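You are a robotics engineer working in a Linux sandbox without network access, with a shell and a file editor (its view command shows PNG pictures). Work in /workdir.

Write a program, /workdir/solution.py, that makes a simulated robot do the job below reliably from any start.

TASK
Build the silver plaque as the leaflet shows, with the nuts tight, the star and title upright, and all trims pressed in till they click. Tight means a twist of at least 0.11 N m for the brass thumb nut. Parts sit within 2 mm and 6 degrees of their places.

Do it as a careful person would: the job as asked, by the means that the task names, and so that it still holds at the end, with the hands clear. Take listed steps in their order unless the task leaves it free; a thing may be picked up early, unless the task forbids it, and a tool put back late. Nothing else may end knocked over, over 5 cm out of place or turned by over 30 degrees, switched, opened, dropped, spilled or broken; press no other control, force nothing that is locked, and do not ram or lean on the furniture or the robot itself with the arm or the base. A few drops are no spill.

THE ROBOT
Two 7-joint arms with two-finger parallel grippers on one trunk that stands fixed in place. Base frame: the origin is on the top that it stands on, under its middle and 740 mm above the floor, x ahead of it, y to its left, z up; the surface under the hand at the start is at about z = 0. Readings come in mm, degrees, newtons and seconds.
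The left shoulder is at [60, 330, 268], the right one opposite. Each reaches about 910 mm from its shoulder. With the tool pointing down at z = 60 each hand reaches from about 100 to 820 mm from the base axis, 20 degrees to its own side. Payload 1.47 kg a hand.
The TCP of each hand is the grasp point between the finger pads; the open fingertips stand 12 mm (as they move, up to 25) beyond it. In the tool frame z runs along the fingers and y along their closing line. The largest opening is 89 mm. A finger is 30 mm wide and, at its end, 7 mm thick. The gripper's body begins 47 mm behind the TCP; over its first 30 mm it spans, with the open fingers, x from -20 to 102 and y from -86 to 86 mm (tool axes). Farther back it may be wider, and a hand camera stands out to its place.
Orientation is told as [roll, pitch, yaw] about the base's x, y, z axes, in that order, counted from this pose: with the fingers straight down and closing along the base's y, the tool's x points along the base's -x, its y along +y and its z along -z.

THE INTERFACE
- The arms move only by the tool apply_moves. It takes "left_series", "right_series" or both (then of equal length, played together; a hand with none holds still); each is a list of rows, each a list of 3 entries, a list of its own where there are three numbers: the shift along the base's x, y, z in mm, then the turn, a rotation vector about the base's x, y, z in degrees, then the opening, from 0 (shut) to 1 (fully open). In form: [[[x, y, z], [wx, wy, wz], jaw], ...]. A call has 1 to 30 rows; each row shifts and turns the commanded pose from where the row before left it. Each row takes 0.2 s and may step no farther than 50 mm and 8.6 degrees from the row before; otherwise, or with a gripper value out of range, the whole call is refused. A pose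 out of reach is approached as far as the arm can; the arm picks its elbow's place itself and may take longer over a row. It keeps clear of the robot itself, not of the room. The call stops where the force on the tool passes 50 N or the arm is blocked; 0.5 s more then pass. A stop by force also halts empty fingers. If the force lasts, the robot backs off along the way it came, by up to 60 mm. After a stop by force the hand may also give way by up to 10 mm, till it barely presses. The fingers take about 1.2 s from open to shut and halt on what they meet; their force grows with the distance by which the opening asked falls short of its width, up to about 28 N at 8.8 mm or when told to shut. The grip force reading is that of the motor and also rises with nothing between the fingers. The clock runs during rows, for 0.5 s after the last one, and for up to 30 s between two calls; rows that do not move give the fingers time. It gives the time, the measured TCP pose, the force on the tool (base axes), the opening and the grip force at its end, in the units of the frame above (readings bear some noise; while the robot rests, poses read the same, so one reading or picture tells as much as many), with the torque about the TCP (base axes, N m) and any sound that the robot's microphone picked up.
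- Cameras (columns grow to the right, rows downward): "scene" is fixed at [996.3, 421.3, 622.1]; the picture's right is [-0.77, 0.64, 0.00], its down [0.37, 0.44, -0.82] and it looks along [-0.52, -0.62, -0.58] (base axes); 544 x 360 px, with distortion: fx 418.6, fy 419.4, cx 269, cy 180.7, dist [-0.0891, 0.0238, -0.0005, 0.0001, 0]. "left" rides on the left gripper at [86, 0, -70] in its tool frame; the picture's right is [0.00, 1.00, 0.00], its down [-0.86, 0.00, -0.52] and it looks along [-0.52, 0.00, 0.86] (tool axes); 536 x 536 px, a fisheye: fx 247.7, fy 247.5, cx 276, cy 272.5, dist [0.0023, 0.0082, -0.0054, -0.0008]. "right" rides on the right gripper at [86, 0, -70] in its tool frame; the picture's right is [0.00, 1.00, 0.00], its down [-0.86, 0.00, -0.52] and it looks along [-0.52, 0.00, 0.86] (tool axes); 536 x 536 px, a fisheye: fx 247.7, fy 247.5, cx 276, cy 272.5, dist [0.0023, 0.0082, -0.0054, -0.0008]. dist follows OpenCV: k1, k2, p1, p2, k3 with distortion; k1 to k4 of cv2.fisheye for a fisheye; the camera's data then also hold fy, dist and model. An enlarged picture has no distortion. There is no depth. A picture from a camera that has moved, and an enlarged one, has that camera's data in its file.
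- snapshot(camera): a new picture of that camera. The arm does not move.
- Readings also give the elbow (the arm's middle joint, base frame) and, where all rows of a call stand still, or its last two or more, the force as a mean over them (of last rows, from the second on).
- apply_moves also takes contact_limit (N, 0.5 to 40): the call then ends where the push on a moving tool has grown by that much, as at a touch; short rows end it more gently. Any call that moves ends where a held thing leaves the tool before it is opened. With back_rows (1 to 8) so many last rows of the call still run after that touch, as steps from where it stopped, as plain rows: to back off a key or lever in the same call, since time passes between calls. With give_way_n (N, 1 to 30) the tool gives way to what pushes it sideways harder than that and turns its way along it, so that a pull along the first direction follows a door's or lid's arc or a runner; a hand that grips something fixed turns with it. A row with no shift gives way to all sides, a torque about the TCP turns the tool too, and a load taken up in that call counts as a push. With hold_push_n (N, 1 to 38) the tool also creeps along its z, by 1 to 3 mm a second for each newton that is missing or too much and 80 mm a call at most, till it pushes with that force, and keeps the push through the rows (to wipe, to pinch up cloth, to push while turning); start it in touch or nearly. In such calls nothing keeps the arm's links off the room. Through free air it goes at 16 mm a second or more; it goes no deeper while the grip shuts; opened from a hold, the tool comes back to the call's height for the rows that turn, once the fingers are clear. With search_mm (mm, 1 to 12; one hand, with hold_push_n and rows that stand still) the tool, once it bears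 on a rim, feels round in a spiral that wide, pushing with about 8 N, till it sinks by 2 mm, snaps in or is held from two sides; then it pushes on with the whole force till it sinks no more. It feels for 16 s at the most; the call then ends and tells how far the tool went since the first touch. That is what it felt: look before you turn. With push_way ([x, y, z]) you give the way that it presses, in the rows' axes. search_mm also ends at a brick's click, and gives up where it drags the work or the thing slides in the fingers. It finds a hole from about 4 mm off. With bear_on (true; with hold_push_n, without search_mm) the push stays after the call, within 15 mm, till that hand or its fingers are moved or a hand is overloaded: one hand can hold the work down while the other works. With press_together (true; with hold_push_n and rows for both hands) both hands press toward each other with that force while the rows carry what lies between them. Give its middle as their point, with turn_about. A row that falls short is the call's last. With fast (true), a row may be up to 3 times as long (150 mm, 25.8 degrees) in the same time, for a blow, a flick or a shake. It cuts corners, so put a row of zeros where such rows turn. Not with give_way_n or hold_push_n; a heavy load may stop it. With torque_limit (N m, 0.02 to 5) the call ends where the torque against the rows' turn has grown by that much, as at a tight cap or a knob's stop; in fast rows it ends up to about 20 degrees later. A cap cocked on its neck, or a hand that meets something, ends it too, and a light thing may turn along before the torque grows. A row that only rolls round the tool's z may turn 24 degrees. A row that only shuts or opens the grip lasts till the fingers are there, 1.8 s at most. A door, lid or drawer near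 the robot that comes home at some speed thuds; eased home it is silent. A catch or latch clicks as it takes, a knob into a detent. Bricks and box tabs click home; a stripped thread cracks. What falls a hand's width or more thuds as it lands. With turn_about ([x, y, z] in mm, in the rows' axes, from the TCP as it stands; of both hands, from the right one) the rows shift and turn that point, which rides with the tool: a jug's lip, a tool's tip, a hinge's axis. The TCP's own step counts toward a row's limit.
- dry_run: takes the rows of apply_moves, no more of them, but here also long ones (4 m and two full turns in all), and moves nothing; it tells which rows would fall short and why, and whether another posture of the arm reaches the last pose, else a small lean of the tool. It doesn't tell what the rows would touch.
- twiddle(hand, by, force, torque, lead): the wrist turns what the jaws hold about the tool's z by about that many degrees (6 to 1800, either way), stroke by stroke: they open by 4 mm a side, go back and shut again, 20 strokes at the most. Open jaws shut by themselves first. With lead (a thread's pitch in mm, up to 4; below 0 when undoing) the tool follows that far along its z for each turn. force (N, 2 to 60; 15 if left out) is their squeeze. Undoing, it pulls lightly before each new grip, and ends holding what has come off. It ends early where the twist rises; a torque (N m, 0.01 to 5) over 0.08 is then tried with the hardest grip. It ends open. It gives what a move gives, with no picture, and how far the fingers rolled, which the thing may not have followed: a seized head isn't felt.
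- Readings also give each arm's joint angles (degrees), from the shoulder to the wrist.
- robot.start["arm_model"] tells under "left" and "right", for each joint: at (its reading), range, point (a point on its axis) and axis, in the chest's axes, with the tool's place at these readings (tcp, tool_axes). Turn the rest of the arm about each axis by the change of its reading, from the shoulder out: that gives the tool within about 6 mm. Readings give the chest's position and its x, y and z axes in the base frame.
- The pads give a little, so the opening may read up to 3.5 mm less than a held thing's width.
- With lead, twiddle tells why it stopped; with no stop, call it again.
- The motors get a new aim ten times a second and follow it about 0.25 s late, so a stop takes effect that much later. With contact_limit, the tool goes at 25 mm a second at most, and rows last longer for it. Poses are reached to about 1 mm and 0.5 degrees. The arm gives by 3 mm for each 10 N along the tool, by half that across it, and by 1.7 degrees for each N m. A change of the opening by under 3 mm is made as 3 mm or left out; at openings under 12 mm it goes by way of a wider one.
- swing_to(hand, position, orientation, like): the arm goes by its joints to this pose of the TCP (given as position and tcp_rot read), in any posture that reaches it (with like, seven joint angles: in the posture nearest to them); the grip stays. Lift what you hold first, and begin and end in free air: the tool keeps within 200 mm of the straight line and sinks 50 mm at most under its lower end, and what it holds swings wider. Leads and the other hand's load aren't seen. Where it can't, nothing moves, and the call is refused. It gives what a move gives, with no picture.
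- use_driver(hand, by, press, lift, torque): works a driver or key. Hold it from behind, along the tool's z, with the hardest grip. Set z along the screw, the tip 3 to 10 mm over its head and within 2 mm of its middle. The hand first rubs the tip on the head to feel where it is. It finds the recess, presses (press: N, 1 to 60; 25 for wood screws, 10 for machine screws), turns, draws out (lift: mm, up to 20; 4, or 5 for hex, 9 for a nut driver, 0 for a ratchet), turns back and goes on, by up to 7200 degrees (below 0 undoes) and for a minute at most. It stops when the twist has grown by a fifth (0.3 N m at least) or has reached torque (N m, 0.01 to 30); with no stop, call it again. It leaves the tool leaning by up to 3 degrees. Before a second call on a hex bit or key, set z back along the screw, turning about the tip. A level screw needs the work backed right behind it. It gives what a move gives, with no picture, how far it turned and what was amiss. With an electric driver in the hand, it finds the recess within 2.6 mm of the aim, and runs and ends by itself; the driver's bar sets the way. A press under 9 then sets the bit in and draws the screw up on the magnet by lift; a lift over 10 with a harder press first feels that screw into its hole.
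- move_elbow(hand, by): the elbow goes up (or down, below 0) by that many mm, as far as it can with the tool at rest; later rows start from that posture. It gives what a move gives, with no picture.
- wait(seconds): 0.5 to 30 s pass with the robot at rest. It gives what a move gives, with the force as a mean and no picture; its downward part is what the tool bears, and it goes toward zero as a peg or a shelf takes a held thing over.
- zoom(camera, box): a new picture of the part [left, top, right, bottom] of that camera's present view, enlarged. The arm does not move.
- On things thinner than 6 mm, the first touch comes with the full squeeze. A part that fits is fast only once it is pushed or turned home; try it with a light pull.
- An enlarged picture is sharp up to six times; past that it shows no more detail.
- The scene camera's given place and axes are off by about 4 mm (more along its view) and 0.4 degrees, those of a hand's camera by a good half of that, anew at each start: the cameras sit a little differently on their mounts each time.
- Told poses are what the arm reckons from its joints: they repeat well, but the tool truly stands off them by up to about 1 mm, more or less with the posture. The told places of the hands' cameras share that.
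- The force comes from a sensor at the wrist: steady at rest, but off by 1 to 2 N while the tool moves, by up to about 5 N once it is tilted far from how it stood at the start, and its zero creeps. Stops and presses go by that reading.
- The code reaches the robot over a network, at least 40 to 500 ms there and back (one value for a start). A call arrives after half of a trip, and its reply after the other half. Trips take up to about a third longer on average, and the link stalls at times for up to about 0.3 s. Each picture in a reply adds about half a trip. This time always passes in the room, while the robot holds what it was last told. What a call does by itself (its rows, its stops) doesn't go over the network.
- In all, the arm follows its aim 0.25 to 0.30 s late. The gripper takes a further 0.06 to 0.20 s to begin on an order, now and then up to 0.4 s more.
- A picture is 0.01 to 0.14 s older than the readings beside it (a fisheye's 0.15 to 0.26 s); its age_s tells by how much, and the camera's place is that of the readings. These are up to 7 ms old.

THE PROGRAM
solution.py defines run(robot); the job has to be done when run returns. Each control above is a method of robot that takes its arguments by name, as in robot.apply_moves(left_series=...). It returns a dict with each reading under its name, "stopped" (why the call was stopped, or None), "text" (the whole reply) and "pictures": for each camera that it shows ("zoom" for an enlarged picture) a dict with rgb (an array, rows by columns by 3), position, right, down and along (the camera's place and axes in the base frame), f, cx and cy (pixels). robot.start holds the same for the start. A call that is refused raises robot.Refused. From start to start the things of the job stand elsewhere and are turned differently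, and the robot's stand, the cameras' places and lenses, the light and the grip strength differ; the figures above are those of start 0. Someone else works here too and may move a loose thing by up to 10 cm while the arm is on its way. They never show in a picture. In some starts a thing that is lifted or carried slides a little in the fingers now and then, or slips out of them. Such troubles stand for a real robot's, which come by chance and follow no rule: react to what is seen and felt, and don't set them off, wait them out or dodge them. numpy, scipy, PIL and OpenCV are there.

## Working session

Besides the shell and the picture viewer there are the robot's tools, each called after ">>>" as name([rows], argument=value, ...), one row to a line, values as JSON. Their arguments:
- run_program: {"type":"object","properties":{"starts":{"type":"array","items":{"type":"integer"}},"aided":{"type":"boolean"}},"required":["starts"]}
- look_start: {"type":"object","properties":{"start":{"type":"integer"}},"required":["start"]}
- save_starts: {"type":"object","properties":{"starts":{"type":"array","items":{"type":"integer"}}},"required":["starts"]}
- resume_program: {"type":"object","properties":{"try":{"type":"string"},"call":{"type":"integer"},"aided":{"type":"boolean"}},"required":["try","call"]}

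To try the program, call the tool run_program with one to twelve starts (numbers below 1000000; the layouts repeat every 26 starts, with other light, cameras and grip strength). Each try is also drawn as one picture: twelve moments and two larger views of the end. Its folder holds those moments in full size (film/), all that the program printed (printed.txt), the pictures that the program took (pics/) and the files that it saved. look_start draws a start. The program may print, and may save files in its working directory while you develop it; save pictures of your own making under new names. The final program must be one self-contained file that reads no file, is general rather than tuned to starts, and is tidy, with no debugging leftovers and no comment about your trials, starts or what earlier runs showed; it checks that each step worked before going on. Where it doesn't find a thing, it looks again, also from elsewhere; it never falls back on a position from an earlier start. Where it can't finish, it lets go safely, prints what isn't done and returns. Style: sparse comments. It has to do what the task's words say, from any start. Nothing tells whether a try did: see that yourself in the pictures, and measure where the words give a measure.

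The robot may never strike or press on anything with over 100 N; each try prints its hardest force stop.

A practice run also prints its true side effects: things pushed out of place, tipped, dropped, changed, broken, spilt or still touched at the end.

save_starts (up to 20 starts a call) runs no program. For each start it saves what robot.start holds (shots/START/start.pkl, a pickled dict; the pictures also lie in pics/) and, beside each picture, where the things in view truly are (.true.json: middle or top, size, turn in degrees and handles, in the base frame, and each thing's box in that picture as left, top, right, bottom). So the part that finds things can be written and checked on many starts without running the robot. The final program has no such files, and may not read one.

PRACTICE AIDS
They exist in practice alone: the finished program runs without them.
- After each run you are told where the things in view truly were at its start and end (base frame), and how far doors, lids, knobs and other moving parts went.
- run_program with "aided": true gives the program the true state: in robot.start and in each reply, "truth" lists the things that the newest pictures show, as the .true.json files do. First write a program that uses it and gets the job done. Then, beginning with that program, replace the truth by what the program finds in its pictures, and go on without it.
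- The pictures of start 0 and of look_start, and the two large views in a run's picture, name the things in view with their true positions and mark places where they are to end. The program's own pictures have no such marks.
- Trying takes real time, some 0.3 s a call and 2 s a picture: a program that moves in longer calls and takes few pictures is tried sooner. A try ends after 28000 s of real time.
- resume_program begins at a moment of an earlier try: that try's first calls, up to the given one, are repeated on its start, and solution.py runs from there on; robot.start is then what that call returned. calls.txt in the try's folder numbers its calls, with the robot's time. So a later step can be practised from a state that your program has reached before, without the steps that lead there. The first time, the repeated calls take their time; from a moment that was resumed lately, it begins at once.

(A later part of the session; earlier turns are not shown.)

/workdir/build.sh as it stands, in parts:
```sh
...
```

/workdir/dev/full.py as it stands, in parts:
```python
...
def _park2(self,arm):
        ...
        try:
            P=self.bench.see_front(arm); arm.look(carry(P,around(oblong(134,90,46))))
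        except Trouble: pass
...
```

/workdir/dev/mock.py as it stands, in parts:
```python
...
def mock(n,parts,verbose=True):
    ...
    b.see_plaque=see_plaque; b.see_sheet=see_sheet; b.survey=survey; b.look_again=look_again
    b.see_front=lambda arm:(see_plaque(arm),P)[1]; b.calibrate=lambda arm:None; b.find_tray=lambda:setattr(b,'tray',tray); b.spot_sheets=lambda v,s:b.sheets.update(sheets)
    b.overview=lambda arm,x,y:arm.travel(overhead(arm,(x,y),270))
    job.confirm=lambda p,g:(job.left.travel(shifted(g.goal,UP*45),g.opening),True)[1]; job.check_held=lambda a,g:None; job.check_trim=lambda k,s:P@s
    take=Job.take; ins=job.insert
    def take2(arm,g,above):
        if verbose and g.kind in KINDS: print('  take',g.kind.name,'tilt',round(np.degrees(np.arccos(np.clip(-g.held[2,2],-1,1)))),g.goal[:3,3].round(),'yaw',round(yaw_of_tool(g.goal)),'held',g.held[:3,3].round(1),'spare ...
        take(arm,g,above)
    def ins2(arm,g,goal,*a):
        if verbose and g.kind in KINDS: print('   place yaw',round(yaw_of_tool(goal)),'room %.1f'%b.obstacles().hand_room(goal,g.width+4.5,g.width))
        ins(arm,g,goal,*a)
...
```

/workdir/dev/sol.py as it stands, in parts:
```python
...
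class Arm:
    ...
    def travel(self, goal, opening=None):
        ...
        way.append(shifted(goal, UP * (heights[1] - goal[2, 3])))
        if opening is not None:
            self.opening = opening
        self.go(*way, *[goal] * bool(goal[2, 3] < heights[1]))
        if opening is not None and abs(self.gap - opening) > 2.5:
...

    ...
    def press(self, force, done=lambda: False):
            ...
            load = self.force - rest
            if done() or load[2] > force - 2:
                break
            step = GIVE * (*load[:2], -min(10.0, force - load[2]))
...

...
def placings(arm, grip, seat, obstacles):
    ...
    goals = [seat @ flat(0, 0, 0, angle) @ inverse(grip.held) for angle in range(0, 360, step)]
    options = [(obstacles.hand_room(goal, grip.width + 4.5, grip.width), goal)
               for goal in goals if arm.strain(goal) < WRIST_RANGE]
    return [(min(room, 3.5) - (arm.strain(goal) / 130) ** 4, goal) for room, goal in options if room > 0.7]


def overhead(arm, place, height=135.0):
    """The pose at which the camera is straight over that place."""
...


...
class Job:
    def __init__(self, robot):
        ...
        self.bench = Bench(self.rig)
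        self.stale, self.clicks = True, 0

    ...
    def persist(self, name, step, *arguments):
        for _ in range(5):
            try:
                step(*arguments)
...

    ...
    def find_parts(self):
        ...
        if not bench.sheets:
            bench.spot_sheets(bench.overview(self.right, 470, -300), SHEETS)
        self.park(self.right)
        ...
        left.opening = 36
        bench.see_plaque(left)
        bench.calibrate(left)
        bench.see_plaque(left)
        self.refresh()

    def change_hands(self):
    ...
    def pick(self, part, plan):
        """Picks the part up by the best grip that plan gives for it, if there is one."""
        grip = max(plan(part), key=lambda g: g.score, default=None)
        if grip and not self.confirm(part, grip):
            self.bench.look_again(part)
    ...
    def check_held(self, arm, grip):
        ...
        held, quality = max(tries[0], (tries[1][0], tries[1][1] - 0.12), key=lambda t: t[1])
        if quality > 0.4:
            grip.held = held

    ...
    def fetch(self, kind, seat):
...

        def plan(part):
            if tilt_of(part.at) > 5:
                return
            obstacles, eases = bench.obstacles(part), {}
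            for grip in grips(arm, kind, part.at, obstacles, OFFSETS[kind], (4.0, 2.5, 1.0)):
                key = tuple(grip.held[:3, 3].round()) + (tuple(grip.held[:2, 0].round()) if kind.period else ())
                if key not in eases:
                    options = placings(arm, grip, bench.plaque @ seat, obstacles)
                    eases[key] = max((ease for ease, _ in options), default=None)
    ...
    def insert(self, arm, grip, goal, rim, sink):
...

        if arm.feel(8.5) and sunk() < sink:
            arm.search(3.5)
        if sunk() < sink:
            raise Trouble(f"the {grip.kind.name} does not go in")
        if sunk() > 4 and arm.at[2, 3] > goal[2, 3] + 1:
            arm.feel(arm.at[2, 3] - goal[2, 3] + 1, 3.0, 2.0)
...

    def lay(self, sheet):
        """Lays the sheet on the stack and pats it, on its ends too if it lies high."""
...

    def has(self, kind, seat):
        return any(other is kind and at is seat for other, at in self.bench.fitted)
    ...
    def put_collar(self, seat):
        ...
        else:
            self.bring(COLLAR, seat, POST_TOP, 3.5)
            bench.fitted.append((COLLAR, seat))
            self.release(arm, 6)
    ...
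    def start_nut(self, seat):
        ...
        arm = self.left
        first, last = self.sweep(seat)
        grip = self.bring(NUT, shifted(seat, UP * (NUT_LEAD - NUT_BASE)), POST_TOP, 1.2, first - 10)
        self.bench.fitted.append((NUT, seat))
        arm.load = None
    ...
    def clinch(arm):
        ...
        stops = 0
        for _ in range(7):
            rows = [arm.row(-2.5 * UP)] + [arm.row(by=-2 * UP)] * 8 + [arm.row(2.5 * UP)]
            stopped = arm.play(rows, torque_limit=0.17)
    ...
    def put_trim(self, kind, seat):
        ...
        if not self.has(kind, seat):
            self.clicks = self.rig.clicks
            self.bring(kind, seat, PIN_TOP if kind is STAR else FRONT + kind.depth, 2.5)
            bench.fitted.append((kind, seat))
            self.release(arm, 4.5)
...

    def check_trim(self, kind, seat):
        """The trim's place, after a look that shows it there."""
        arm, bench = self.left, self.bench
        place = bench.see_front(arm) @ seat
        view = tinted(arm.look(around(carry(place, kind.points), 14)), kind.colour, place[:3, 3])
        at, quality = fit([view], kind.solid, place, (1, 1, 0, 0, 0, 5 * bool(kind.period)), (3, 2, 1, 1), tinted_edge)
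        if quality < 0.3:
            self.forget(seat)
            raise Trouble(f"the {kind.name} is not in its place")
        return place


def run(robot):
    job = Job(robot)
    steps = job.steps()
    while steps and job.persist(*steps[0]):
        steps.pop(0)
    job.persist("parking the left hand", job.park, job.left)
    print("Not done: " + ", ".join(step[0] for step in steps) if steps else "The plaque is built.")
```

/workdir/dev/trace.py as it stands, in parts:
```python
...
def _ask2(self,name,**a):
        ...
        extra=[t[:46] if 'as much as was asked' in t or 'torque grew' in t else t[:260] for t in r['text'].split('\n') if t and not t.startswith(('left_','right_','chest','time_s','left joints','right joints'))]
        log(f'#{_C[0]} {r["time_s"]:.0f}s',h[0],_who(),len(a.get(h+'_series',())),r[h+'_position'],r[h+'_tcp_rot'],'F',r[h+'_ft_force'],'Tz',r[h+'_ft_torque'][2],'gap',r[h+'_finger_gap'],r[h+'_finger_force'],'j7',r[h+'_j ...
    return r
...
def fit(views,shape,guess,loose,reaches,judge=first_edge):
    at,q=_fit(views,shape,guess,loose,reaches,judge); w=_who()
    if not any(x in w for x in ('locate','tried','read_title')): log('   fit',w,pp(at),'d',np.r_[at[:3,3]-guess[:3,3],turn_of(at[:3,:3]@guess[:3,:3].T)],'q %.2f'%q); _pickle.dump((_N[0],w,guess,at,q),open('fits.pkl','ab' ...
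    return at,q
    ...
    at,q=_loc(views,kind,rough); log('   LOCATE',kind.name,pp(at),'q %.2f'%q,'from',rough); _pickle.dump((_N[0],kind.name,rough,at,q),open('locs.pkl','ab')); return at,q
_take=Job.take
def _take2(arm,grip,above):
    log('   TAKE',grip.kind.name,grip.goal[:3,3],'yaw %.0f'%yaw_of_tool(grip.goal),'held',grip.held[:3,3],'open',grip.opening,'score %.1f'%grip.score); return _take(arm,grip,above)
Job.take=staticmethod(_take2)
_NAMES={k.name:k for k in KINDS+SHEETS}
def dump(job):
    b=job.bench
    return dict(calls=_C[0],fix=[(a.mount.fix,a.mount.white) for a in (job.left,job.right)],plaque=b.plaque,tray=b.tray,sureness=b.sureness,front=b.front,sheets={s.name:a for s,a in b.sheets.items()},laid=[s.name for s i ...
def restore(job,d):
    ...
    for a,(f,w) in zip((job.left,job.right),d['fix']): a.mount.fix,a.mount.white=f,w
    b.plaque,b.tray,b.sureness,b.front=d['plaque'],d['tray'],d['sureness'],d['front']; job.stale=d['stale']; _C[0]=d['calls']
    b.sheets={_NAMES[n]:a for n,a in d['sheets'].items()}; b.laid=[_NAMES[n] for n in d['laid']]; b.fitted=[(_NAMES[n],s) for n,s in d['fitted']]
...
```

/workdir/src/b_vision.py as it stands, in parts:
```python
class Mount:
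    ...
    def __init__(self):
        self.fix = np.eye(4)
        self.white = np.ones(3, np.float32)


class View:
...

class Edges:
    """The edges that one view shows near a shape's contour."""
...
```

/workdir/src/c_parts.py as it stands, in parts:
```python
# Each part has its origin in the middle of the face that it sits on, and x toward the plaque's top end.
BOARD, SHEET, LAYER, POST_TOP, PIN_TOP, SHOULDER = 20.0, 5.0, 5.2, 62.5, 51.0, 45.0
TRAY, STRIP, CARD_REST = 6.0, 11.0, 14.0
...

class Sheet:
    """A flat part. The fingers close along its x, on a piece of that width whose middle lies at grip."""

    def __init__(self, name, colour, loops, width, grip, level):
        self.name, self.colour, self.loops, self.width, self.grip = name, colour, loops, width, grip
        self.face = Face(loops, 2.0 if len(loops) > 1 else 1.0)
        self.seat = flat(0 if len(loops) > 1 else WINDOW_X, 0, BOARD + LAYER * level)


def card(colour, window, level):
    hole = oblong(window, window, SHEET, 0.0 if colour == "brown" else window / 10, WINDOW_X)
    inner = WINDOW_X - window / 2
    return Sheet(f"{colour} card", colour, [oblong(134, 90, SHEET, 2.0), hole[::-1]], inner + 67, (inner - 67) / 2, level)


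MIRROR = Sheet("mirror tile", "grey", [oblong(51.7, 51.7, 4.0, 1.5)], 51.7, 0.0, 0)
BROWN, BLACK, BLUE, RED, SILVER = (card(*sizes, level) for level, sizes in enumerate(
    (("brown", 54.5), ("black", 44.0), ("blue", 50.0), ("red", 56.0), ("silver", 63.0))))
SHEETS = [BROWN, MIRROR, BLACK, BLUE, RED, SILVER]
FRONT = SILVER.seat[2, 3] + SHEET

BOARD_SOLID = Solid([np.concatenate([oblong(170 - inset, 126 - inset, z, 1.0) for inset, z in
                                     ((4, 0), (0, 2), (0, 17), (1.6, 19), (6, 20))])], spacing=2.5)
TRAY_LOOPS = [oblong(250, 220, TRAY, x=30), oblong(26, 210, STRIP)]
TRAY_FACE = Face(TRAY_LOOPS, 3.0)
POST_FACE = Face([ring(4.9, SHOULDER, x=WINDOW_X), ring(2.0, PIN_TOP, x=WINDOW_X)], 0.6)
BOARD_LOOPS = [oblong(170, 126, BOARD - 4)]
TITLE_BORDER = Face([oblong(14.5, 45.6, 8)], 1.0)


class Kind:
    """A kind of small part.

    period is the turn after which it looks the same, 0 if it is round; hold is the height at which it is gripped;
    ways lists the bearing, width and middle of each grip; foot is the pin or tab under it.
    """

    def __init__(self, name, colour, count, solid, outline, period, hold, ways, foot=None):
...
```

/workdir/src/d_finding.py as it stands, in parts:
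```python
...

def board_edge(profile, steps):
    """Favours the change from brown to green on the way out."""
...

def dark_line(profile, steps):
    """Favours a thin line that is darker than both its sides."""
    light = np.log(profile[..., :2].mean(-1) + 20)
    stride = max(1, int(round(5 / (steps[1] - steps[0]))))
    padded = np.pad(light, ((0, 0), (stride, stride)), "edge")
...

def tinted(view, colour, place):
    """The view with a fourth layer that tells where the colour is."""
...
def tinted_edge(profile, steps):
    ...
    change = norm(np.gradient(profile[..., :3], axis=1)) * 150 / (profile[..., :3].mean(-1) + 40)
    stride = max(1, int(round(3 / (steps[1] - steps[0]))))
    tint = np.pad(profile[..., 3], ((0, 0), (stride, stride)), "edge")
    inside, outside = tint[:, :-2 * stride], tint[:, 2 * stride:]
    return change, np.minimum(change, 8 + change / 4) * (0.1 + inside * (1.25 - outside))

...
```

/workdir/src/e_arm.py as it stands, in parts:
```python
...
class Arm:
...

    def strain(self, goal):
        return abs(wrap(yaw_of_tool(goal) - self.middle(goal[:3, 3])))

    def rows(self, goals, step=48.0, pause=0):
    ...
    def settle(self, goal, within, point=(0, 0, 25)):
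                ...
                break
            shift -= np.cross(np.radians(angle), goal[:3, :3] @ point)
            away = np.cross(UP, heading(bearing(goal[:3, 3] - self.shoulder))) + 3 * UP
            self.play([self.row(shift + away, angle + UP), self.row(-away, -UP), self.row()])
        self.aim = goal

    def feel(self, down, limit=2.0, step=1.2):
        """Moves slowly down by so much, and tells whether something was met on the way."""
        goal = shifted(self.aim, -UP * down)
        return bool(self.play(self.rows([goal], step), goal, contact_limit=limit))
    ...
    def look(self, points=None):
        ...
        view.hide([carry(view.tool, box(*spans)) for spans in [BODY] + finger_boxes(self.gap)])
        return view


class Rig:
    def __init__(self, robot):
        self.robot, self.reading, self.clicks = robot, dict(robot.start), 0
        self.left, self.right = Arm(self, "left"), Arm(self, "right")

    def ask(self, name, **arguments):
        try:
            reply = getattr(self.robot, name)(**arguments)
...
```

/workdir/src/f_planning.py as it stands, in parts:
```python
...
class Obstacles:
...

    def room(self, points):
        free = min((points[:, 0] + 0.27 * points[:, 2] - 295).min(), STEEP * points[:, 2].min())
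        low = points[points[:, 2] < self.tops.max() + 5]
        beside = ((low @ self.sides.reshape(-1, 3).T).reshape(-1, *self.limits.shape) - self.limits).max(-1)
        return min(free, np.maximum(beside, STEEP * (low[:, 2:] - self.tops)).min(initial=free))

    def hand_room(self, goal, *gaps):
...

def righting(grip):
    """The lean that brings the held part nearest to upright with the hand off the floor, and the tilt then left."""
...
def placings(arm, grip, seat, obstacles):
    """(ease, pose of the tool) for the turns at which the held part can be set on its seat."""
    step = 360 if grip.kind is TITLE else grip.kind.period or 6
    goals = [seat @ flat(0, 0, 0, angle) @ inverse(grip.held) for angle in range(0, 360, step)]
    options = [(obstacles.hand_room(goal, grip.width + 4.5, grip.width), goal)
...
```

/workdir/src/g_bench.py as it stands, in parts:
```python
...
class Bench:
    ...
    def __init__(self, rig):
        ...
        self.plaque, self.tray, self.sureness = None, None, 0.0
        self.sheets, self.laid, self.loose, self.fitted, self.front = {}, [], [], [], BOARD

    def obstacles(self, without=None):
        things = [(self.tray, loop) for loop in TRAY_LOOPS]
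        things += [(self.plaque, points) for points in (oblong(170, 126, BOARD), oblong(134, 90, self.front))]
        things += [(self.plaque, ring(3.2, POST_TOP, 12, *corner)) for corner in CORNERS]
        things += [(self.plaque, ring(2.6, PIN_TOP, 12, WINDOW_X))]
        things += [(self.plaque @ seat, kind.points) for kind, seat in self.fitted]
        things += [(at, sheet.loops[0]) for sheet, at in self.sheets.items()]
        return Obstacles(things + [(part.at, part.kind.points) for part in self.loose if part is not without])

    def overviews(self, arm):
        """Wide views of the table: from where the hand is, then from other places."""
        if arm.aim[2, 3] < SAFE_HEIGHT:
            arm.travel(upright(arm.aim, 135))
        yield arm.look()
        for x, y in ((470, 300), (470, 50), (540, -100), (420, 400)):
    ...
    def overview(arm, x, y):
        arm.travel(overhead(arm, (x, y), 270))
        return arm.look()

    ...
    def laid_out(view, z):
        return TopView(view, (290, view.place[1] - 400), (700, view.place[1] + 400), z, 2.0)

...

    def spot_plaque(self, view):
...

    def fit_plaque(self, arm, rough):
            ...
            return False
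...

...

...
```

```bash
cd /workdir && grep -B1 '^AT' runs/021_start29/log.txt | grep -v '^--' | sed -e 's/^#.* E /E /' | paste - - | cut -c1-170; python3 mont.py 2 536 runs/021_start29/00[12]_*.png
```

```text
E [200, 231, 511] 	AT (514, -3, 84) 100 [35, 25, 2, 104, -1, 52, 76]
E [205, 220, 504] 	AT (514, -3, 84) 120 [37, 28, -1, 105, 1, 48, 94]
E [201, 216, 504] 	AT (514, -3, 84) 140 [40, 28, -4, 105, 3, 48, 113]
E [200, 213, 504] 	AT (514, -3, 84) 150 [42, 28, -6, 105, 4, 48, 122]
E [194, 253, 523] 	AT (530, 60, 84) 100 [30, 21, 0, 110, 0, 49, 75]
E [202, 243, 515] 	AT (530, 60, 84) 120 [32, 24, -3, 110, 2, 46, 94]
E [200, 238, 514] 	AT (530, 60, 84) 140 [35, 24, -6, 110, 3, 46, 113]
E [199, 236, 514] 	AT (530, 60, 84) 150 [36, 24, -7, 110, 4, 46, 122]
E [230, 230, 491] 	AT (580, 34, 40) 100 [31, 31, -2, 94, 1, 55, 74]
E [247, 211, 467] 	AT (580, 34, 40) 120 [34, 38, -5, 96, 4, 46, 92]
E [242, 204, 467] 	AT (580, 34, 40) 140 [36, 38, -8, 96, 7, 46, 111]
E [241, 200, 466] 	AT (580, 34, 40) 150 [38, 38, -10, 96, 8, 47, 120]
E [237, 261, 497] 	AT (620, 150, 40) 100 [23, 30, -6, 97, 4, 54, 73]
E [259, 244, 472] 	AT (620, 150, 40) 120 [26, 37, -9, 98, 7, 46, 91]
E [257, 237, 471] 	AT (620, 150, 40) 140 [28, 37, -12, 98, 10, 46, 108]
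E [255, 233, 471] 	AT (620, 150, 40) 150 [30, 37, -14, 99, 12, 46, 118]
E [256, 192, 445] 	AT (600, -40, 40) 100 [36, 43, -2, 74, 1, 63, 74]
E [264, 177, 421] 	AT (600, -40, 40) 120 [38, 49, -5, 76, 5, 55, 92]
E [259, 170, 421] 	AT (600, -40, 40) 140 [40, 49, -9, 76, 8, 55, 111]
E [257, 167, 421] 	AT (600, -40, 40) 150 [42, 49, -10, 77, 9, 55, 120]
```

View /workdir/v/a.png

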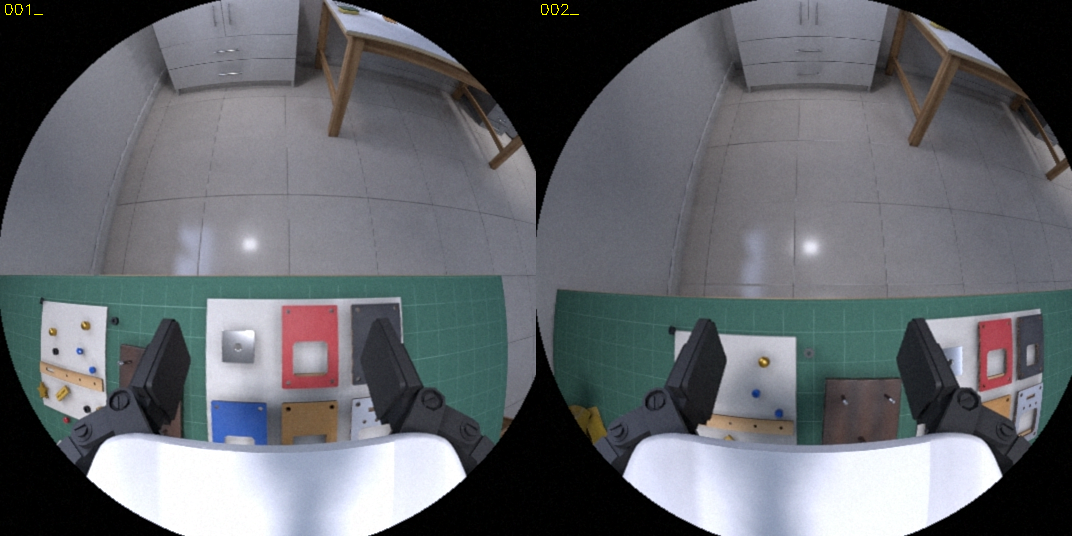

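```bash
cd /workdir && cp -r src /tmp/src_v19 && python3 - <<'E'
import re
def sub(path, old, new, count=1):
    s=open(path).read(); assert s.count(old)>=1,(path,old); open(path,'w').write(s.replace(old,new,count))
def between(path, start, end, new):
    s=open(path).read(); a=s.index(start); b=s.index(end,a) if end else len(s); open(path,'w').write(s[:a]+new+s[b:])

# ---- vision
sub('src/b_vision.py','''        self.white = np.ones(3, np.float32)
''','''        self.white = np.ones(3, np.float32)
        self.known = False
''')
sub('src/b_vision.py','''class Edges:''','''def any_edge(profile, steps):
    """Favours the nearest clear edge, however strong the others are."""
    change = norm(np.gradient(profile, axis=1)) * 150 / (profile.mean(-1) + 40)
    return change, np.minimum(change, 6 + change / 8)


class Edges:''')

# ---- parts
between('src/c_parts.py','class Sheet:','BROWN, BLACK','''class Sheet:
    """A flat part; ways lists the bearing, width, middle and merit of each grip."""

    def __init__(self, name, colour, loops, period, ways, seat):
        self.name, self.colour, self.loops, self.period, self.ways, self.seat = name, colour, loops, period, ways, seat
        self.face = Face(loops, 2.0 if period == 360 else 1.0)
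        self.height = loops[0][0, 2]
        self.points = np.vstack([loops[0], loops[0] * (1, 1, 0)])


def card(colour, window, level):
    hole, half = oblong(window, window, SHEET, 0.0 if colour == "brown" else window / 10, WINDOW_X), window / 2
    low, high = WINDOW_X - half, WINDOW_X + half
    ways = [(0, low + 67, ((low - 67) / 2, 0), 3.0), (0, 67 - high, ((67 + high) / 2, 0), 0.0)]
    ways += [(90, 45 - half, (WINDOW_X, side * (45 + half) / 2), 0.0) for side in (-1, 1)]
    return Sheet(f"{colour} card", colour, [oblong(134, 90, SHEET, 2.0), hole[::-1]], 360, ways,
                 flat(0, 0, BOARD + LAYER * level))


def post(x, y, radius, low, top, rim):
    bevel = radius - rim
    return np.vstack([ring(r, z, 24, x, y) for r, z in ((radius, low), (radius, top - 1.3 * bevel),
                                                        (rim + 0.65 * bevel, top - 0.5 * bevel), (rim, top))])


def posts(*sizes):
    return Solid([post(*size) for size in sizes], [post(*size)[-24:] for size in sizes], spacing=0.5)


def corner_posts(corners, low):
    return posts(*[(x, y, 3.0, low, POST_TOP, 1.95) for x, y in corners])


MIRROR = Sheet("mirror tile", "grey", [oblong(51.7, 51.7, 4.0, 1.5), ring(5.6, 4.0, 8)[::-1]], 90,
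               [(angle, 51.7, offset * heading(angle + 90)[:2], 3 - abs(offset) / 6)
                for angle in (0, 90) for offset in (0, -10, 10, -20, 20)], flat(WINDOW_X, 0, BOARD))
''')
sub('src/c_parts.py','''BOARD, SHEET, LAYER, POST_TOP, PIN_TOP, SHOULDER = 20.0, 5.0, 5.2, 62.5, 51.0, 45.0''',
 '''BOARD, SHEET, LAYER, LEDGE, POST_TOP, PIN_TOP, SHOULDER = 20.0, 5.0, 5.2, 50.5, 62.5, 51.0, 45.0''')
sub('src/c_parts.py','''BOARD_LOOPS =''','''MIDDLE_POST = posts((WINDOW_X, 0, 2.4, SHOULDER, PIN_TOP, 1.6), (WINDOW_X, 0, 4.9, 30.0, SHOULDER, 4.3))
FRONT_FACE = Face([carry(SILVER.seat, loop) for loop in SILVER.loops] + [oblong(8, 32, FRONT, x=TITLE_X)[::-1]]
                  + [ring(3.6, FRONT, 8, GEM_X, y)[::-1] for y in (-22, 0, 22)], 0.8)
BOARD_LOOPS =''')

# ---- finding
between('src/d_finding.py','def board_edge','def dark_line','''def beside(layer, steps, pixels):
    """The layer's values so many pixels inward and outward."""
    stride = max(1, int(round(pixels / (steps[1] - steps[0]))))
    padded = np.pad(layer, ((0, 0), (stride, stride)), "edge")
    return padded[:, :-2 * stride], padded[:, 2 * stride:]


def board_edge(profile, steps):
    """Favours the change from brown to green on the way out."""
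    greenness = 200 * (profile[..., 1] - profile[..., 0]) / (profile.mean(-1) + 20)
    change = np.maximum(np.gradient(greenness, axis=1), 0)
    return change, change * ramp(beside(greenness, steps, 4)[1], 0, 25)


''')
between('src/d_finding.py','''    stride = max(1, int(round(5 /''','def tinted(','''    return -light, 40 * np.maximum(np.minimum(*beside(light, steps, 5)) - light, 0)


''')
between('src/d_finding.py','''    stride = max(1, int(round(3 /''','''    return change, np.minimum(change, 8''','''    inside, outside = beside(profile[..., 3], steps, 3)
''')
open('src/d_finding.py','a').write('''

def locate_sheet(views, sheet, rough):
    """The pose of a sheet near rough that may lie at a slant, and how well it fits."""
    loose = (15, 15, 15, 15, 15, 8)
    slants = [np.zeros(3)] + [tilt * heading(way) for tilt in (15, 32) for way in range(0, 360, 45)]
    tries = [fit(views, sheet.face, nudged(rough, np.r_[0, 0, rise, slant]), loose, (12, 8, 5))
             for slant in slants for rise in (-8, 12)]
    tries = [fit(views, sheet.face, at, loose, (5, 3, 2, 1, 1)) for at, _ in sorted(tries, key=lambda t: -t[1])[:6]]
    return max(tries, key=lambda t: t[1])


def has_colour(view, sheet, at):
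    inside = sheet.face.points + 3 * np.cross(UP, sheet.face.tangents)
    tint = view.sample(view.project(carry(at, inside)), shade(view.rgb / view.mount.white, sheet.colour))
    return tint.mean() > 0.4 or sheet.colour not in ("brown", "blue", "red")
''')

# ---- arm
sub('src/e_arm.py','''    def strain(self, goal):
        return abs(wrap(yaw_of_tool(goal) - self.middle(goal[:3, 3])))
''','''    def beyond(self, goal):
        """How far goal lies outside the reach of a nearly straight arm."""
        wrist = carry(goal, (0, 0, -247)) - self.shoulder
        return norm(wrist[:2]) - 76 - np.sqrt(max(640 ** 2 - wrist[2] ** 2, 0))

    def strain(self, goal):
        return abs(wrap(yaw_of_tool(goal) - self.middle(goal[:3, 3]))) + 360 * (self.beyond(goal) > 0)
''')
sub('src/e_arm.py','''            shift -= np.cross(np.radians(angle), goal[:3, :3] @ point)
            away = np.cross(UP, heading(bearing(goal[:3, 3] - self.shoulder))) + 3 * UP
            self.play([self.row(shift + away, angle + UP), self.row(-away, -UP), self.row()])''',
'''            shift -= np.cross(np.radians(angle), goal[:3, :3] @ point)
            away = np.cross(UP, heading(bearing(goal[:3, 3] - self.shoulder))) + 3 * UP
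            self.play([self.row(0.65 * shift + away, 0.65 * angle + UP), self.row(-away, -UP), self.row()])''')
sub('src/e_arm.py','''    def feel(self, down, limit=2.0, step=1.2):
        """Moves slowly down by so much, and tells whether something was met on the way."""
        goal = shifted(self.aim, -UP * down)''','''    def feel(self, down, limit=2.0, step=1.2, way=-UP):
        """Moves slowly down by so much, and tells whether something was met on the way."""
        goal = shifted(self.aim, way * down)''')
sub('src/e_arm.py','''        return view


class Rig''','''        return view

    def look_from(self, goal, points=None, opening=None):
        """Looks from goal, or from as near to it as the arm reaches."""
        inward = heading(bearing(self.shoulder - goal[:3, 3]))
        self.travel(shifted(goal, inward * max(self.beyond(goal) + 12, 0)), opening)
        return self.look(points)


class Rig''')

# ---- planning
sub('src/f_planning.py','''    def room(self, points):
        free = min((points[:, 0] + 0.27 * points[:, 2] - 295).min(), STEEP * points[:, 2].min())
        low = points[points[:, 2] < self.tops.max() + 5]
        beside = ((low @ self.sides.reshape(-1, 3).T).reshape(-1, *self.limits.shape) - self.limits).max(-1)
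        return min(free, np.maximum(beside, STEEP * (low[:, 2:] - self.tops)).min(initial=free))
''','''    def outside(self, points):
        return ((points @ self.sides.reshape(-1, 3).T).reshape(-1, *self.limits.shape) - self.limits).max(-1)

    def room(self, points):
        free = min((points[:, 0] + 0.27 * points[:, 2] - 295).min(), STEEP * points[:, 2].min())
        low = points[points[:, 2] < self.tops.max() + 5]
        return np.maximum(self.outside(low), STEEP * (low[:, 2:] - self.tops)).min(initial=free)

    def level_under(self, point):
        return self.tops[(self.outside(point[None])[0] < 0) & (self.tops < point[2] + 2)].max(initial=0.0)
''')
sub('src/f_planning.py','''def righting(grip):''','''def sheet_grips(arm, sheet, at, obstacles):
    """The grips on the sheet's edges, square to its face, that leave room."""
    floor = carry(at, sheet.points)[:, 2].min()
    for (angle, width, middle, merit), side, (clear, spare) in itertools.product(
            sheet.ways, (-90, 90), ((0.9, 8.0), (0.9, 5.0), (sheet.height / 2, 5.0))):
        held = inverse(pose((*middle, clear + tip_reach(width)), tool_axes(angle + side)))
        goal = at @ inverse(held)
        lowest = carry(goal, hand_points(round(width + spare)))[:, 2].min()
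        room = min(obstacles.hand_room(goal, width + spare), STEEP * (lowest - floor))
        if room > 0.7 and arm.strain(goal) < WRIST_RANGE:
            score = merit + min(room, 2.5) + spare / 4 - clear - (arm.strain(goal) / 130) ** 4
            yield Grip(sheet, goal, held, width, width + spare, score)


def righting(grip):''')
sub('src/f_planning.py','''    step = 360 if grip.kind is TITLE else grip.kind.period or 6
''','''    step = 360 if grip.kind is TITLE else grip.kind.period or 6
''')

# ---- bench
between('src/g_bench.py','    def obstacles(self','    def overviews','''    def obstacles(self, without=None):
        things = [(self.tray, loop) for loop in TRAY_LOOPS]
        things += [(self.plaque, points) for points in (oblong(170, 126, BOARD), oblong(134, 90, self.front))]
        things += [(self.plaque, ring(3.2, POST_TOP, 12, *corner)) for corner in CORNERS]
        things += [(self.plaque, ring(2.6, PIN_TOP, 12, WINDOW_X)), (self.plaque, ring(5.0, SHOULDER, 12, WINDOW_X))]
        things += [(self.plaque @ seat, kind.points) for kind, seat in self.fitted]
        things += [(at, sheet.points) for sheet, at in self.sheets.items() if sheet is not without]
        return Obstacles(things + [(part.at, part.kind.points) for part in self.loose if part is not without])

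    @property
    def front(self):
        return max([BOARD] + [sheet.seat[2, 3] + SHEET for sheet in self.laid])

''')
sub('src/g_bench.py','''self.sheets, self.laid, self.loose, self.fitted, self.front = {}, [], [], [], BOARD''','''self.sheets, self.laid, self.loose, self.fitted = {}, [], [], []''')
sub('src/g_bench.py','''        arm.travel(overhead(arm, (x, y), 270))
        return arm.look()''','''        return arm.look_from(overhead(arm, (x, y), 270))''')
sub('src/g_bench.py','''(290, view.place[1] - 400), (700, view.place[1] + 400)''','''(290, view.place[1] - 400), (690, view.place[1] + 400)''')
between('src/g_bench.py','    def spot_plaque','        turned = [at,','''    def spot_plaque(self, view):
        found = self.laid_out(view, 16).outlines(BOARD_LOOPS, "board", 180)
        return [shifted(at, -UP * 16) for _, at in found if at[0, 3] < 640][:2]

    def fit_plaque(self, arm, rough):
        """Looks closely at the board, and tells whether it is there."""
        view = arm.look_from(overhead(arm, rough[:3, 3]), carry(rough, around(BOARD_SOLID.points, 14)))
        view.hide([carry(at, sheet.points) for sheet, at in self.sheets.items()])
        loose = (9, 9, 0 if arm.mount.known else 2, 0, 0, 5)
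        at, quality = max((fit([view], BOARD_SOLID, rough, loose, reaches, board_edge)
                           for reaches in ((4, 2, 1, 1), (12, 7, 4, 2, 1, 1))), key=lambda t: t[1])
        if quality < 0.4 or abs(at[2, 3]) > 7:
            return False
''')
between('src/g_bench.py','    def see_front','    def look_again','''    def sight(self, arm, target):
        """The plaque's pose by the posts or holes that the held part goes to, as seen from where the hand is."""
        view = arm.look(carry(self.plaque, around(target.points, 14)))
        if arm.load:
            view.hide([carry(view.tool @ arm.load.held, arm.load.kind.points)])
        wide = np.ptp(target.points[:, 0]) > 50
        at, quality = max((fit([view], target, self.plaque, (1.5, 1.5, 0, 0, 0, wide), (reach, 1.3, 0.8, 0.8),
                               first_edge if target is FRONT_FACE else any_edge) for reach in (1.3, 2.5)),
                          key=lambda t: t[1])
        if quality < 0.45:
            raise Trouble("the plaque is not where it was")
        return at

    def spot_sheet(self, view, sheet, levels):
        """(score, pose) of what looks like the sheet, best first; what is known to be another sheet scores less."""
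        others = {other: self.plaque @ other.seat for other in self.laid} | self.sheets
        taken = [at @ flat(WINDOW_X * (sheet is MIRROR), 0, 0) for other, at in others.items() if other is not sheet]
        found = [(score - 0.3 * any(apart(at, other) < 14 for other in taken), shifted(at, -UP * sheet.height))
                 for z in levels for score, at in self.laid_out(view, z).outlines(sheet.loops, sheet.colour, sheet.period)]
        places = []
        for score, at in sorted(found, key=lambda f: -f[0]):
            if all(apart(at, other) > 25 for _, other in places):
                places.append((score, at))
        return places

    def spot_sheets(self, view):
        for sheet in sorted(SHEETS, key=lambda s: s is MIRROR):
            found = self.spot_sheet(view, sheet, [CARD_REST + SHEET])
            if found and found[0][0] > 0.55:
                self.sheets[sheet] = found[0][1]

    @staticmethod
    def resting(arm, sheet, rough):
        """A close view of the sheet, and its pose if it lies on its rests."""
        view = arm.look_from(overhead(arm, rough[:3, 3], max(135, rough[2, 3] + 110)),
                             carry(rough, around(sheet.points, 18)))
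        level = flat(*rough[:2, 3], CARD_REST, yaw_of(rough))
        at, quality = max((fit([view], sheet.face, level, (9, 9, 2, 0, 0, 4), (reach, 5, 3, 2, 1, 1))
                           for reach in (5, 10)), key=lambda t: t[1])
        rests = quality > 0.68 and abs(at[2, 3] - CARD_REST) < (1.8 if arm.mount.known else 7)
        return view, flat(*at[:2, 3], CARD_REST, yaw_of(at)) if rests and has_colour(view, sheet, at) else None

    def fit_sheet(self, arm, sheet, rough):
        """Looks closely at the sheet, from three sides if it is off its rests, and tells whether it is there."""
        view, at = self.resting(arm, sheet, rough)
        if at is None:
            views = [view] + [arm.look_from(pose((*rough[:2, 3], max(160, rough[2, 3] + 125)), tool_axes(yaw * arm.sign)),
                                            carry(rough, around(sheet.points, 18))) for yaw in (80, 180)]
            at, quality = locate_sheet(views, sheet, rough)
            covered = apart(at, self.plaque) < 30 and at[2, 3] < sheet.seat[2, 3] - 2.5
            if quality < 0.55 or covered or not has_colour(view, sheet, at):
                return False
        self.sheets[sheet] = at
        return True

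    def see_sheet(self, arm, sheet):
        if sheet in self.sheets and self.fit_sheet(arm, sheet, self.sheets.pop(sheet)):
            return self.sheets[sheet]
        for view in self.overviews(arm):
            if any(self.fit_sheet(arm, sheet, rough) for _, rough in self.spot_sheet(view, sheet, (5, 19, 40, 62))[:2]):
                return self.sheets[sheet]
        raise Trouble(f"the {sheet.name} is not to be seen")

    def calibrate(self, arm):
        """Finds how the camera sits on the hand, from views of one card at different rolls of the wrist."""
        for sheet in (BLUE, BROWN, RED) if arm is self.left else (BROWN, RED, BLUE):
            at = self.resting(arm, sheet, self.sheets[sheet])[1] if sheet in self.sheets else None
            if at is None:
                continue
            views = []
            for yaw, height, over in ((65, 130, 1), (65, 150, 0), (150, 150, 0), (235, 150, 0), (250, 130, 1)):
                axes = tool_axes(yaw * arm.sign)
                views.append(arm.look_from(pose((*at[:2, 3], height) - axes @ (over * CAMERA[0, 3], 0, 0), axes),
                                           carry(at, around(sheet.points, 12))))
            at, quality = calibrate(views, sheet.face, at, (9, 9, 0.1, 0.1, 0.1, 3), (9, 5, 3, 2, 1, 1))
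            arm.mount.known = quality > 0.6
            if arm.mount.known:
                return
            arm.mount.fix = np.eye(4)
        self.spot_sheets(self.overview(arm, 470, -200))
        raise Trouble("no card shows well enough to check the camera by")

    def examine(self, kind, rough):
        """The small part near rough, seen from three sides, or None."""
        arm, frame = self.left, around(rough[None], 38 if kind.period else 24)
        views = [arm.look_from(pose((*rough[:2], max(SAFE_HEIGHT, rough[2] + 85)), tool_axes(yaw)), frame, 36)
                 for yaw in sorted((70, 160, 245), reverse=yaw_of_tool(arm.aim) % 360 > 160)]
        at, quality = locate(views, kind, rough)
        if quality <= 0.4:
            return None
        floor = self.obstacles().level_under(at[:3, 3])
        gap = min((level - at[2, 3] for level in (floor, floor + kind.depth)), key=abs)
        return Part(kind, shifted(at, UP * gap) if tilt_of(at) < 1 and abs(gap) < 2.2 else at, quality)

''')
sub('src/g_bench.py','''        arm = self.left
        arm.travel(pose((x, y, 230), tool_axes(yaw)), 36)
        view = arm.look(around(np.array([[x, y, 10.0]]), 105))
''','''        view = self.left.look_from(pose((x, y, 230), tool_axes(yaw)), around(np.array([[x, y, 10.0]]), 105), 36)
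''')
sub('src/g_bench.py','''[carry(at, sheet.loops[0]) for sheet, at in self.sheets.items()]''','''[carry(at, sheet.points) for sheet, at in self.sheets.items()]''')
E
python3 --version
```

```text
Python 3.13.15
```

```bash
cd /workdir && cat > dev/ed.py <<'E'
def sub(path, old, new, count=1):
    s=open(path).read(); assert s.count(old)>=1,(path,old); open(path,'w').write(s.replace(old,new,count))
def between(path, start, end, new):
    s=open(path).read(); a=s.index(start); b=s.index(end,a) if end else len(s); open(path,'w').write(s[:a]+new+s[b:])
A,B,C,D,E,F,G,H=('/workdir/src/'+n+'.py' for n in 'a_geometry b_vision c_parts d_finding e_arm f_planning g_bench h_job'.split())
E
python3 - <<'EE'
import sys; sys.path.insert(0,'dev')
from ed import *
sub(G,'''others = {other: self.plaque @ other.seat for other in self.laid} | self.sheets''','''others = {**{other: self.plaque @ other.seat for other in self.laid}, **self.sheets}''')
between(G,'    def sight(self','    def spot_sheet(','''    def sight(self, arm, target):
        """Corrects the plaque's pose by the posts or holes that the held part goes to, as far as they show."""
        view = arm.look(carry(self.plaque, around(target.points, 14)))
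        view.hide([carry(view.tool @ arm.load.held, arm.load.kind.points)])
        if view.shows(view.project(carry(self.plaque, target.points))).mean() < 0.2:
            return
        loose = (1.5, 1.5, 0, 0, 0, np.ptp(target.points[:, 0]) > 50)
        at, quality = max((fit([view], target, self.plaque, loose, (reach, 1.3, 0.8, 0.8),
                               first_edge if target is FRONT_FACE else any_edge) for reach in (1.3, 2.5)),
                          key=lambda t: t[1])
        if quality < 0.4:
            raise Trouble("the plaque is not where it was")
        self.plaque = at

''')
sub(F,'''    options = [(obstacles.hand_room(goal, grip.width + 4.5, grip.width), goal)
''','''    drop = UP * 7 * (grip.kind in SHEETS)
    options = [(obstacles.hand_room(shifted(goal, drop), grip.width + 4.5, grip.width), goal)
''')
sub(E,'''            if done() or load[2] > force - 2:
                break''','''            if done() or (load[2] > force - 2 and norm(load[:2]) < force / 5):
                break''')
sub(E,'''        if opening is not None:
            self.opening = opening
        self.go(*way, *[goal] * bool(goal[2, 3] < heights[1]))''','''        if goal[2, 3] < heights[1]:
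            way.append(goal)
        if opening is not None:
            self.opening = opening
        self.go(*way)''')

sub(H,'''        self.stale, self.clicks = True, 0''','''        self.stale, self.clicks, self.foiled = True, 0, []''')
sub(H,'for _ in range(5):\n            try:','for _ in range(7):\n            try:')
sub(H,'''bench.spot_sheets(bench.overview(self.right, 470, -300), SHEETS)''','''bench.spot_sheets(bench.overview(self.right, 470, -300))''')
sub(H,'''        bench.see_plaque(left)
        bench.calibrate(left)
        bench.see_plaque(left)
''','''        if not left.mount.known:
            bench.calibrate(left)
        bench.see_plaque(left)
''')
between(H,'    @staticmethod\n    def take','    @staticmethod\n    def release','''    def choose(self, options):
        """The best of the grips, with those counted down that are like one that has failed."""
        def promise(grip):
            return grip.score - 4 * sum(apart(grip.goal, goal) < 5 and abs(grip.goal[:3, 1] @ goal[:3, 1]) > 0.9
                                        for goal in self.foiled)

        return max(options, key=promise, default=None)

    def take(self, arm, grip, above):
        """Feels its way down round the part from that far above, grips it and lifts it."""
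        self.foiled.append(grip.goal)
        way = grip.goal[:3, 2]
        hover = shifted(grip.goal, -way * above)
        if apart(arm.aim, grip.goal) > 5:
            arm.travel(shifted(hover, -way * 25), grip.opening)
        arm.grip(grip.opening)
        arm.go(hover, step=15)
        arm.settle(hover, 0.6)
        if arm.feel(above, 3.5, 2.5, way):
            if arm.off(grip.goal)[0] @ way > 1.5:
                raise Trouble(f"the fingers met something over the {grip.kind.name}")
            arm.feel(-1.0)
        arm.grip(grip.width - 7)
        if not -3.5 < arm.gap - grip.width < 2.5:
            raise Trouble(f"the fingers missed the {grip.kind.name}")
        grip.held[:3, 3] += arm.off(grip.goal)[0] @ grip.goal[:3, :3] * (1, 0, 1)
        arm.load = grip
        arm.rise()
        self.foiled.pop()

''')
sub(H,'''        if apart(arm.aim, grip.goal) > 5:
            arm.travel(shifted(hover, -way * 25), grip.opening)
        arm.grip(grip.opening)
''','''        if grip.kind in SHEETS:
            arm.travel(shifted(hover, -way * 25), grip.opening)
''')
sub(H,'''        grip = max(plan(part), key=lambda g: g.score, default=None)
        if grip and not''','''        grip = self.choose(plan(part))
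        if grip and not''')
sub(H,'''            grip = max(plan(part), key=lambda g: g.score, default=None)''','''            grip = self.choose(plan(part))''')
sub(H,'''        if quality > 0.4:
            grip.held = held''','''        if quality > (0.6 if kind in SHEETS else 0.4):
            grip.held = held''')
sub(H,'''        if arm.feel(8.5) and sunk() < sink:
            arm.search(3.5)
''','''        if arm.feel(8.5) and sunk() < sink:
            arm.press(9, lambda: sunk() > sink)
        if sunk() < sink:
            arm.search(3.5)
''')
between(H,'    def lay(self','    def has(self','''    def bring(self, arm, grip, seat, target, rim, sink, yaw):
        """Lowers the held part onto its seat, with the hand as near to that yaw as room allows."""
        bench, kind = self.bench, grip.kind

        def best(yaw):
            options = placings(arm, grip, bench.plaque @ seat, bench.obstacles())
            if not options or -grip.held[2, 2] < np.cos(np.radians(4 if kind is NUT else 12)):
                raise Trouble(f"the {kind.name} has shifted in the fingers")
            return max(options, key=lambda o: o[0] - abs(wrap(yaw_of_tool(o[1]) - yaw)) / 100)[1]

        bench.see_plaque(arm)
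        arm.travel(shifted(best(yaw), UP * (POST_TOP + (40 if kind in SHEETS else 20) - seat[2, 3])))
        # Part and seat are measured from one place, so that the camera's errors cancel.
        self.check_held(arm, grip)
        bench.sight(arm, target)
        self.insert(arm, grip, best(yaw_of_tool(arm.aim)), rim, sink)
        if not kind.period:
            grip.held[1, 3] = 0
        dragged = (arm.at @ grip.held - bench.plaque @ seat)[:3, 3]
        bench.plaque = shifted(bench.plaque, dragged * (1, 1, 0))

    def lay(self, sheet):
        """Lays the sheet on the stack and pats it, on its ends too if it lies high."""
        arm, bench = self.right, self.bench
        if sheet in bench.laid:
            bench.see_plaque(arm)
        else:
            self.drop_in(sheet)
        for k, x in enumerate((0, 0) if sheet is MIRROR else (-22, 58, -56, -22)):
            point = carry(bench.plaque @ sheet.seat, (x, 0, sheet.height))
            high = self.touch(arm, point, self.square_yaw(arm, 90), POST_TOP + 8 - point[2], 20 * (sheet is MIRROR))
            if high > 2:
                arm.press(8)
            arm.rise()
            if k == 0 and high < 2:
                break
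        if not -2.5 <= high <= 2:
            bench.laid.remove(sheet)
            bench.sheets[sheet] = shifted(bench.plaque @ sheet.seat, UP * max(high, 0))
            raise Trouble(f"the {sheet.name} is {high:.1f} mm off its height")

    def drop_in(self, sheet):
        """Takes the sheet by its edges and lets it down over its posts, unless it is there already."""
        arm, bench = self.right, self.bench
        at = bench.see_sheet(arm, sheet)
        if at[2, 3] != CARD_REST:
            bench.see_plaque(arm)
        off = inverse(bench.plaque @ sheet.seat) @ at
        if norm(off[:3, 3]) < 2.5 and abs(wrap(yaw_of(off), sheet.period)) < 4 and tilt_of(off) < 2:
            del bench.sheets[sheet]
            return bench.laid.append(sheet)
        obstacles = bench.obstacles(sheet)
        grip = self.choose(placeable(arm, sheet_grips(arm, sheet, at, obstacles), bench.plaque @ sheet.seat, obstacles))
        if not grip:
            raise Trouble(f"the {sheet.name} lies where it cannot be gripped")
        self.take(arm, grip, 10)
        del bench.sheets[sheet]
        if tilt_of(at) > 3:
            arm.go(pose((*arm.aim[:2, 3], SAFE_HEIGHT + 2.5 * min(tilt_of(at), 35)), arm.aim[:3, :3]))
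        self.bring(arm, grip, sheet.seat, corner_posts(CORNERS, LEDGE), PIN_TOP if sheet is MIRROR else POST_TOP, 3.5,
                   yaw_of_tool(arm.aim))
        bench.laid.append(sheet)
        self.release(arm, 6)

''')
between(H,'''        def plan(part):
            if tilt_of(part.at) > 5:''','        self.refresh()\n        for _ in range(5)','''        def plan(part):
            if tilt_of(part.at) > 5:
                return []
            obstacles = bench.obstacles(part)
            return placeable(arm, grips(arm, kind, part.at, obstacles, OFFSETS[kind], (4.0, 2.5, 1.0)),
                             bench.plaque @ seat, obstacles)

''')
sub(F,'''def overhead(''','''def placeable(arm, options, seat, obstacles):
    """The grips from which the part can be set on its seat, with the ease of that in their score."""
    eases = {}
    for grip in options:
        key = (grip.width, *grip.held[:3, 3].round(), *grip.held[:2, 0].round() * bool(grip.kind.period))
        if key not in eases:
            eases[key] = max((ease for ease, _ in placings(arm, grip, seat, obstacles)), default=None)
        if eases[key] is not None:
            grip.score += 1.5 * eases[key] - 0.3 * abs(grip.held[0, 3]) * (grip.kind is NUT)
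            yield grip


def overhead(''')
sub(H,'''            self.bring(COLLAR, seat, POST_TOP, 3.5)
''','''            self.bring(arm, self.fetch(COLLAR, seat), seat, corner_posts([seat[:2, 3]], LEDGE), POST_TOP, 3.5, 90)
''')
sub(H,'''        first, last = self.sweep(seat)
        grip = self.bring(NUT, shifted(seat, UP * (NUT_LEAD - NUT_BASE)), POST_TOP, 1.2, first - 10)
''','''        (first, last), lead = self.sweep(seat), shifted(seat, UP * (NUT_LEAD - NUT_BASE))
        grip = self.fetch(NUT, lead)
        self.bring(arm, grip, lead, corner_posts([seat[:2, 3]], NUT_BASE), POST_TOP, 1.2, first - 10)
''')
sub(H,'''            self.clicks = self.rig.clicks
            self.bring(kind, seat, PIN_TOP if kind is STAR else FRONT + kind.depth, 2.5)
''','''            grip, self.clicks = self.fetch(kind, seat), self.rig.clicks
            target, rim = (MIDDLE_POST, PIN_TOP) if kind is STAR else (FRONT_FACE, FRONT + kind.depth)
            self.bring(arm, grip, seat, target, rim, 2.0, 90)
''')
between(H,'    def check_trim',None,'''    def check_trim(self, kind, seat):
        """The trim's pose, after a look that shows it in its place and the right way up."""
        arm, bench = self.left, self.bench
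        bench.see_plaque(arm)
        place = bench.plaque @ seat
        view = tinted(arm.look(around(carry(place, kind.points), 14)), kind.colour, place[:3, 3])
        at, quality = fit([view], kind.solid, place, (1.5, 1.5, 0, 0, 0, 5 * bool(kind.period)), (3, 2, 1, 1), tinted_edge)
        if kind is TITLE:
            reading, clearness = read_title([view], at)
            at = at @ flat(0, 0, 0, 180 * (clearness > 0.3 and reading[:3, 0] @ at[:3, 0] < 0))
        if quality < 0.3 or abs(yaw_of(inverse(place) @ at)) > 5:
            self.forget(seat)
            raise Trouble(f"the {kind.name} is not in its place")
        return at


def run(robot):
    job = Job(robot)
    steps = job.steps()
    while steps and job.persist(*steps[0]):
        steps.pop(0)
    for arm in (job.right, job.left):
        job.persist(f"parking the {arm.side} hand", job.park, arm)
    print("Not done: " + ", ".join(step[0] for step in steps) if steps else "The plaque is built.")
''')
sub('dev/trace.py','''def _take2(arm,grip,above):''','''def _take2(self,arm,grip,above):''')
sub('dev/trace.py','''return _take(arm,grip,above)
Job.take=staticmethod(_take2)''','''return _take(self,arm,grip,above)
Job.take=_take2''')
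sub('dev/trace.py',"front=b.front,","")
sub('dev/trace.py',"b.plaque,b.tray,b.sureness,b.front=d['plaque'],d['tray'],d['sureness'],d['front']","b.plaque,b.tray,b.sureness=d['plaque'],d['tray'],d['sureness']; job.left.mount.known=job.right.mount.known=True")
sub('dev/trace.py',"extra or '')","extra or '',r[h+'_joint angles'] if any('leant' in t for t in extra) else '')")
sub('dev/trace.py',"('locate','tried','read_title')","('locate','tried','read_title','locate_sheet')")
sub('dev/trace.py',"_take=Job.take","""_ls=locate_sheet
def locate_sheet(views,sheet,rough):
    at,q=_ls(views,sheet,rough); log('   LOCSHEET',sheet.name,pp(at),'q %.2f'%q,'from',pp(rough)); _pickle.dump((_N[0],sheet.name,rough,at,q),open('locs.pkl','ab')); return at,q
_take=Job.take""")
sub('dev/full.py',"P=self.bench.see_front(arm); arm.look(carry(P,around(oblong(134,90,46))))","self.bench.see_plaque(arm); arm.look(carry(self.bench.plaque,around(oblong(134,90,46))))")
sub('dev/mock.py',"b.see_front=lambda arm:(see_plaque(arm),P)[1];","b.sight=lambda arm,t:None;")
sub('dev/mock.py',"lambda v,s:b.sheets.update(sheets)","lambda v:b.sheets.update(sheets)")
sub('dev/mock.py',"take=Job.take;","take=job.take;")
sub('dev/mock.py',"if verbose and g.kind in KINDS: print('  take'","if verbose: print('  take'")
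sub('dev/mock.py',"if verbose and g.kind in KINDS: print('   place","if verbose: print('   place")
EE
./build.sh dev/trace.py dev/full.py && python3 dev/mock.py 0 | cut -c1-170 | head -40
```

```text
1953 solution.pyTraceback (most recent call last):
  File "/workdir/dev/mock.py", line 77, in <module>
    if not os.path.exists(f): pickle.dump([(k.name,locate(vs,k,a[:3,3])[0]) for _,k,a,vs in captures(f'/workdir/runs/013_start{n}')],open(f,'wb'))
                                                                                            ~~~~~~~~^^^^^^^^^^^^^^^^^^^^^^^^^^^^^^^
  File "/workdir/dev/dbg.py", line 44, in captures
    found,white=pickle.load(open(run+'/found.pkl','rb'))
                            ~~~~^^^^^^^^^^^^^^^^^^^^^^^
FileNotFoundError: [Errno 2] No such file or directory: '/workdir/runs/013_start0/found.pkl'
```

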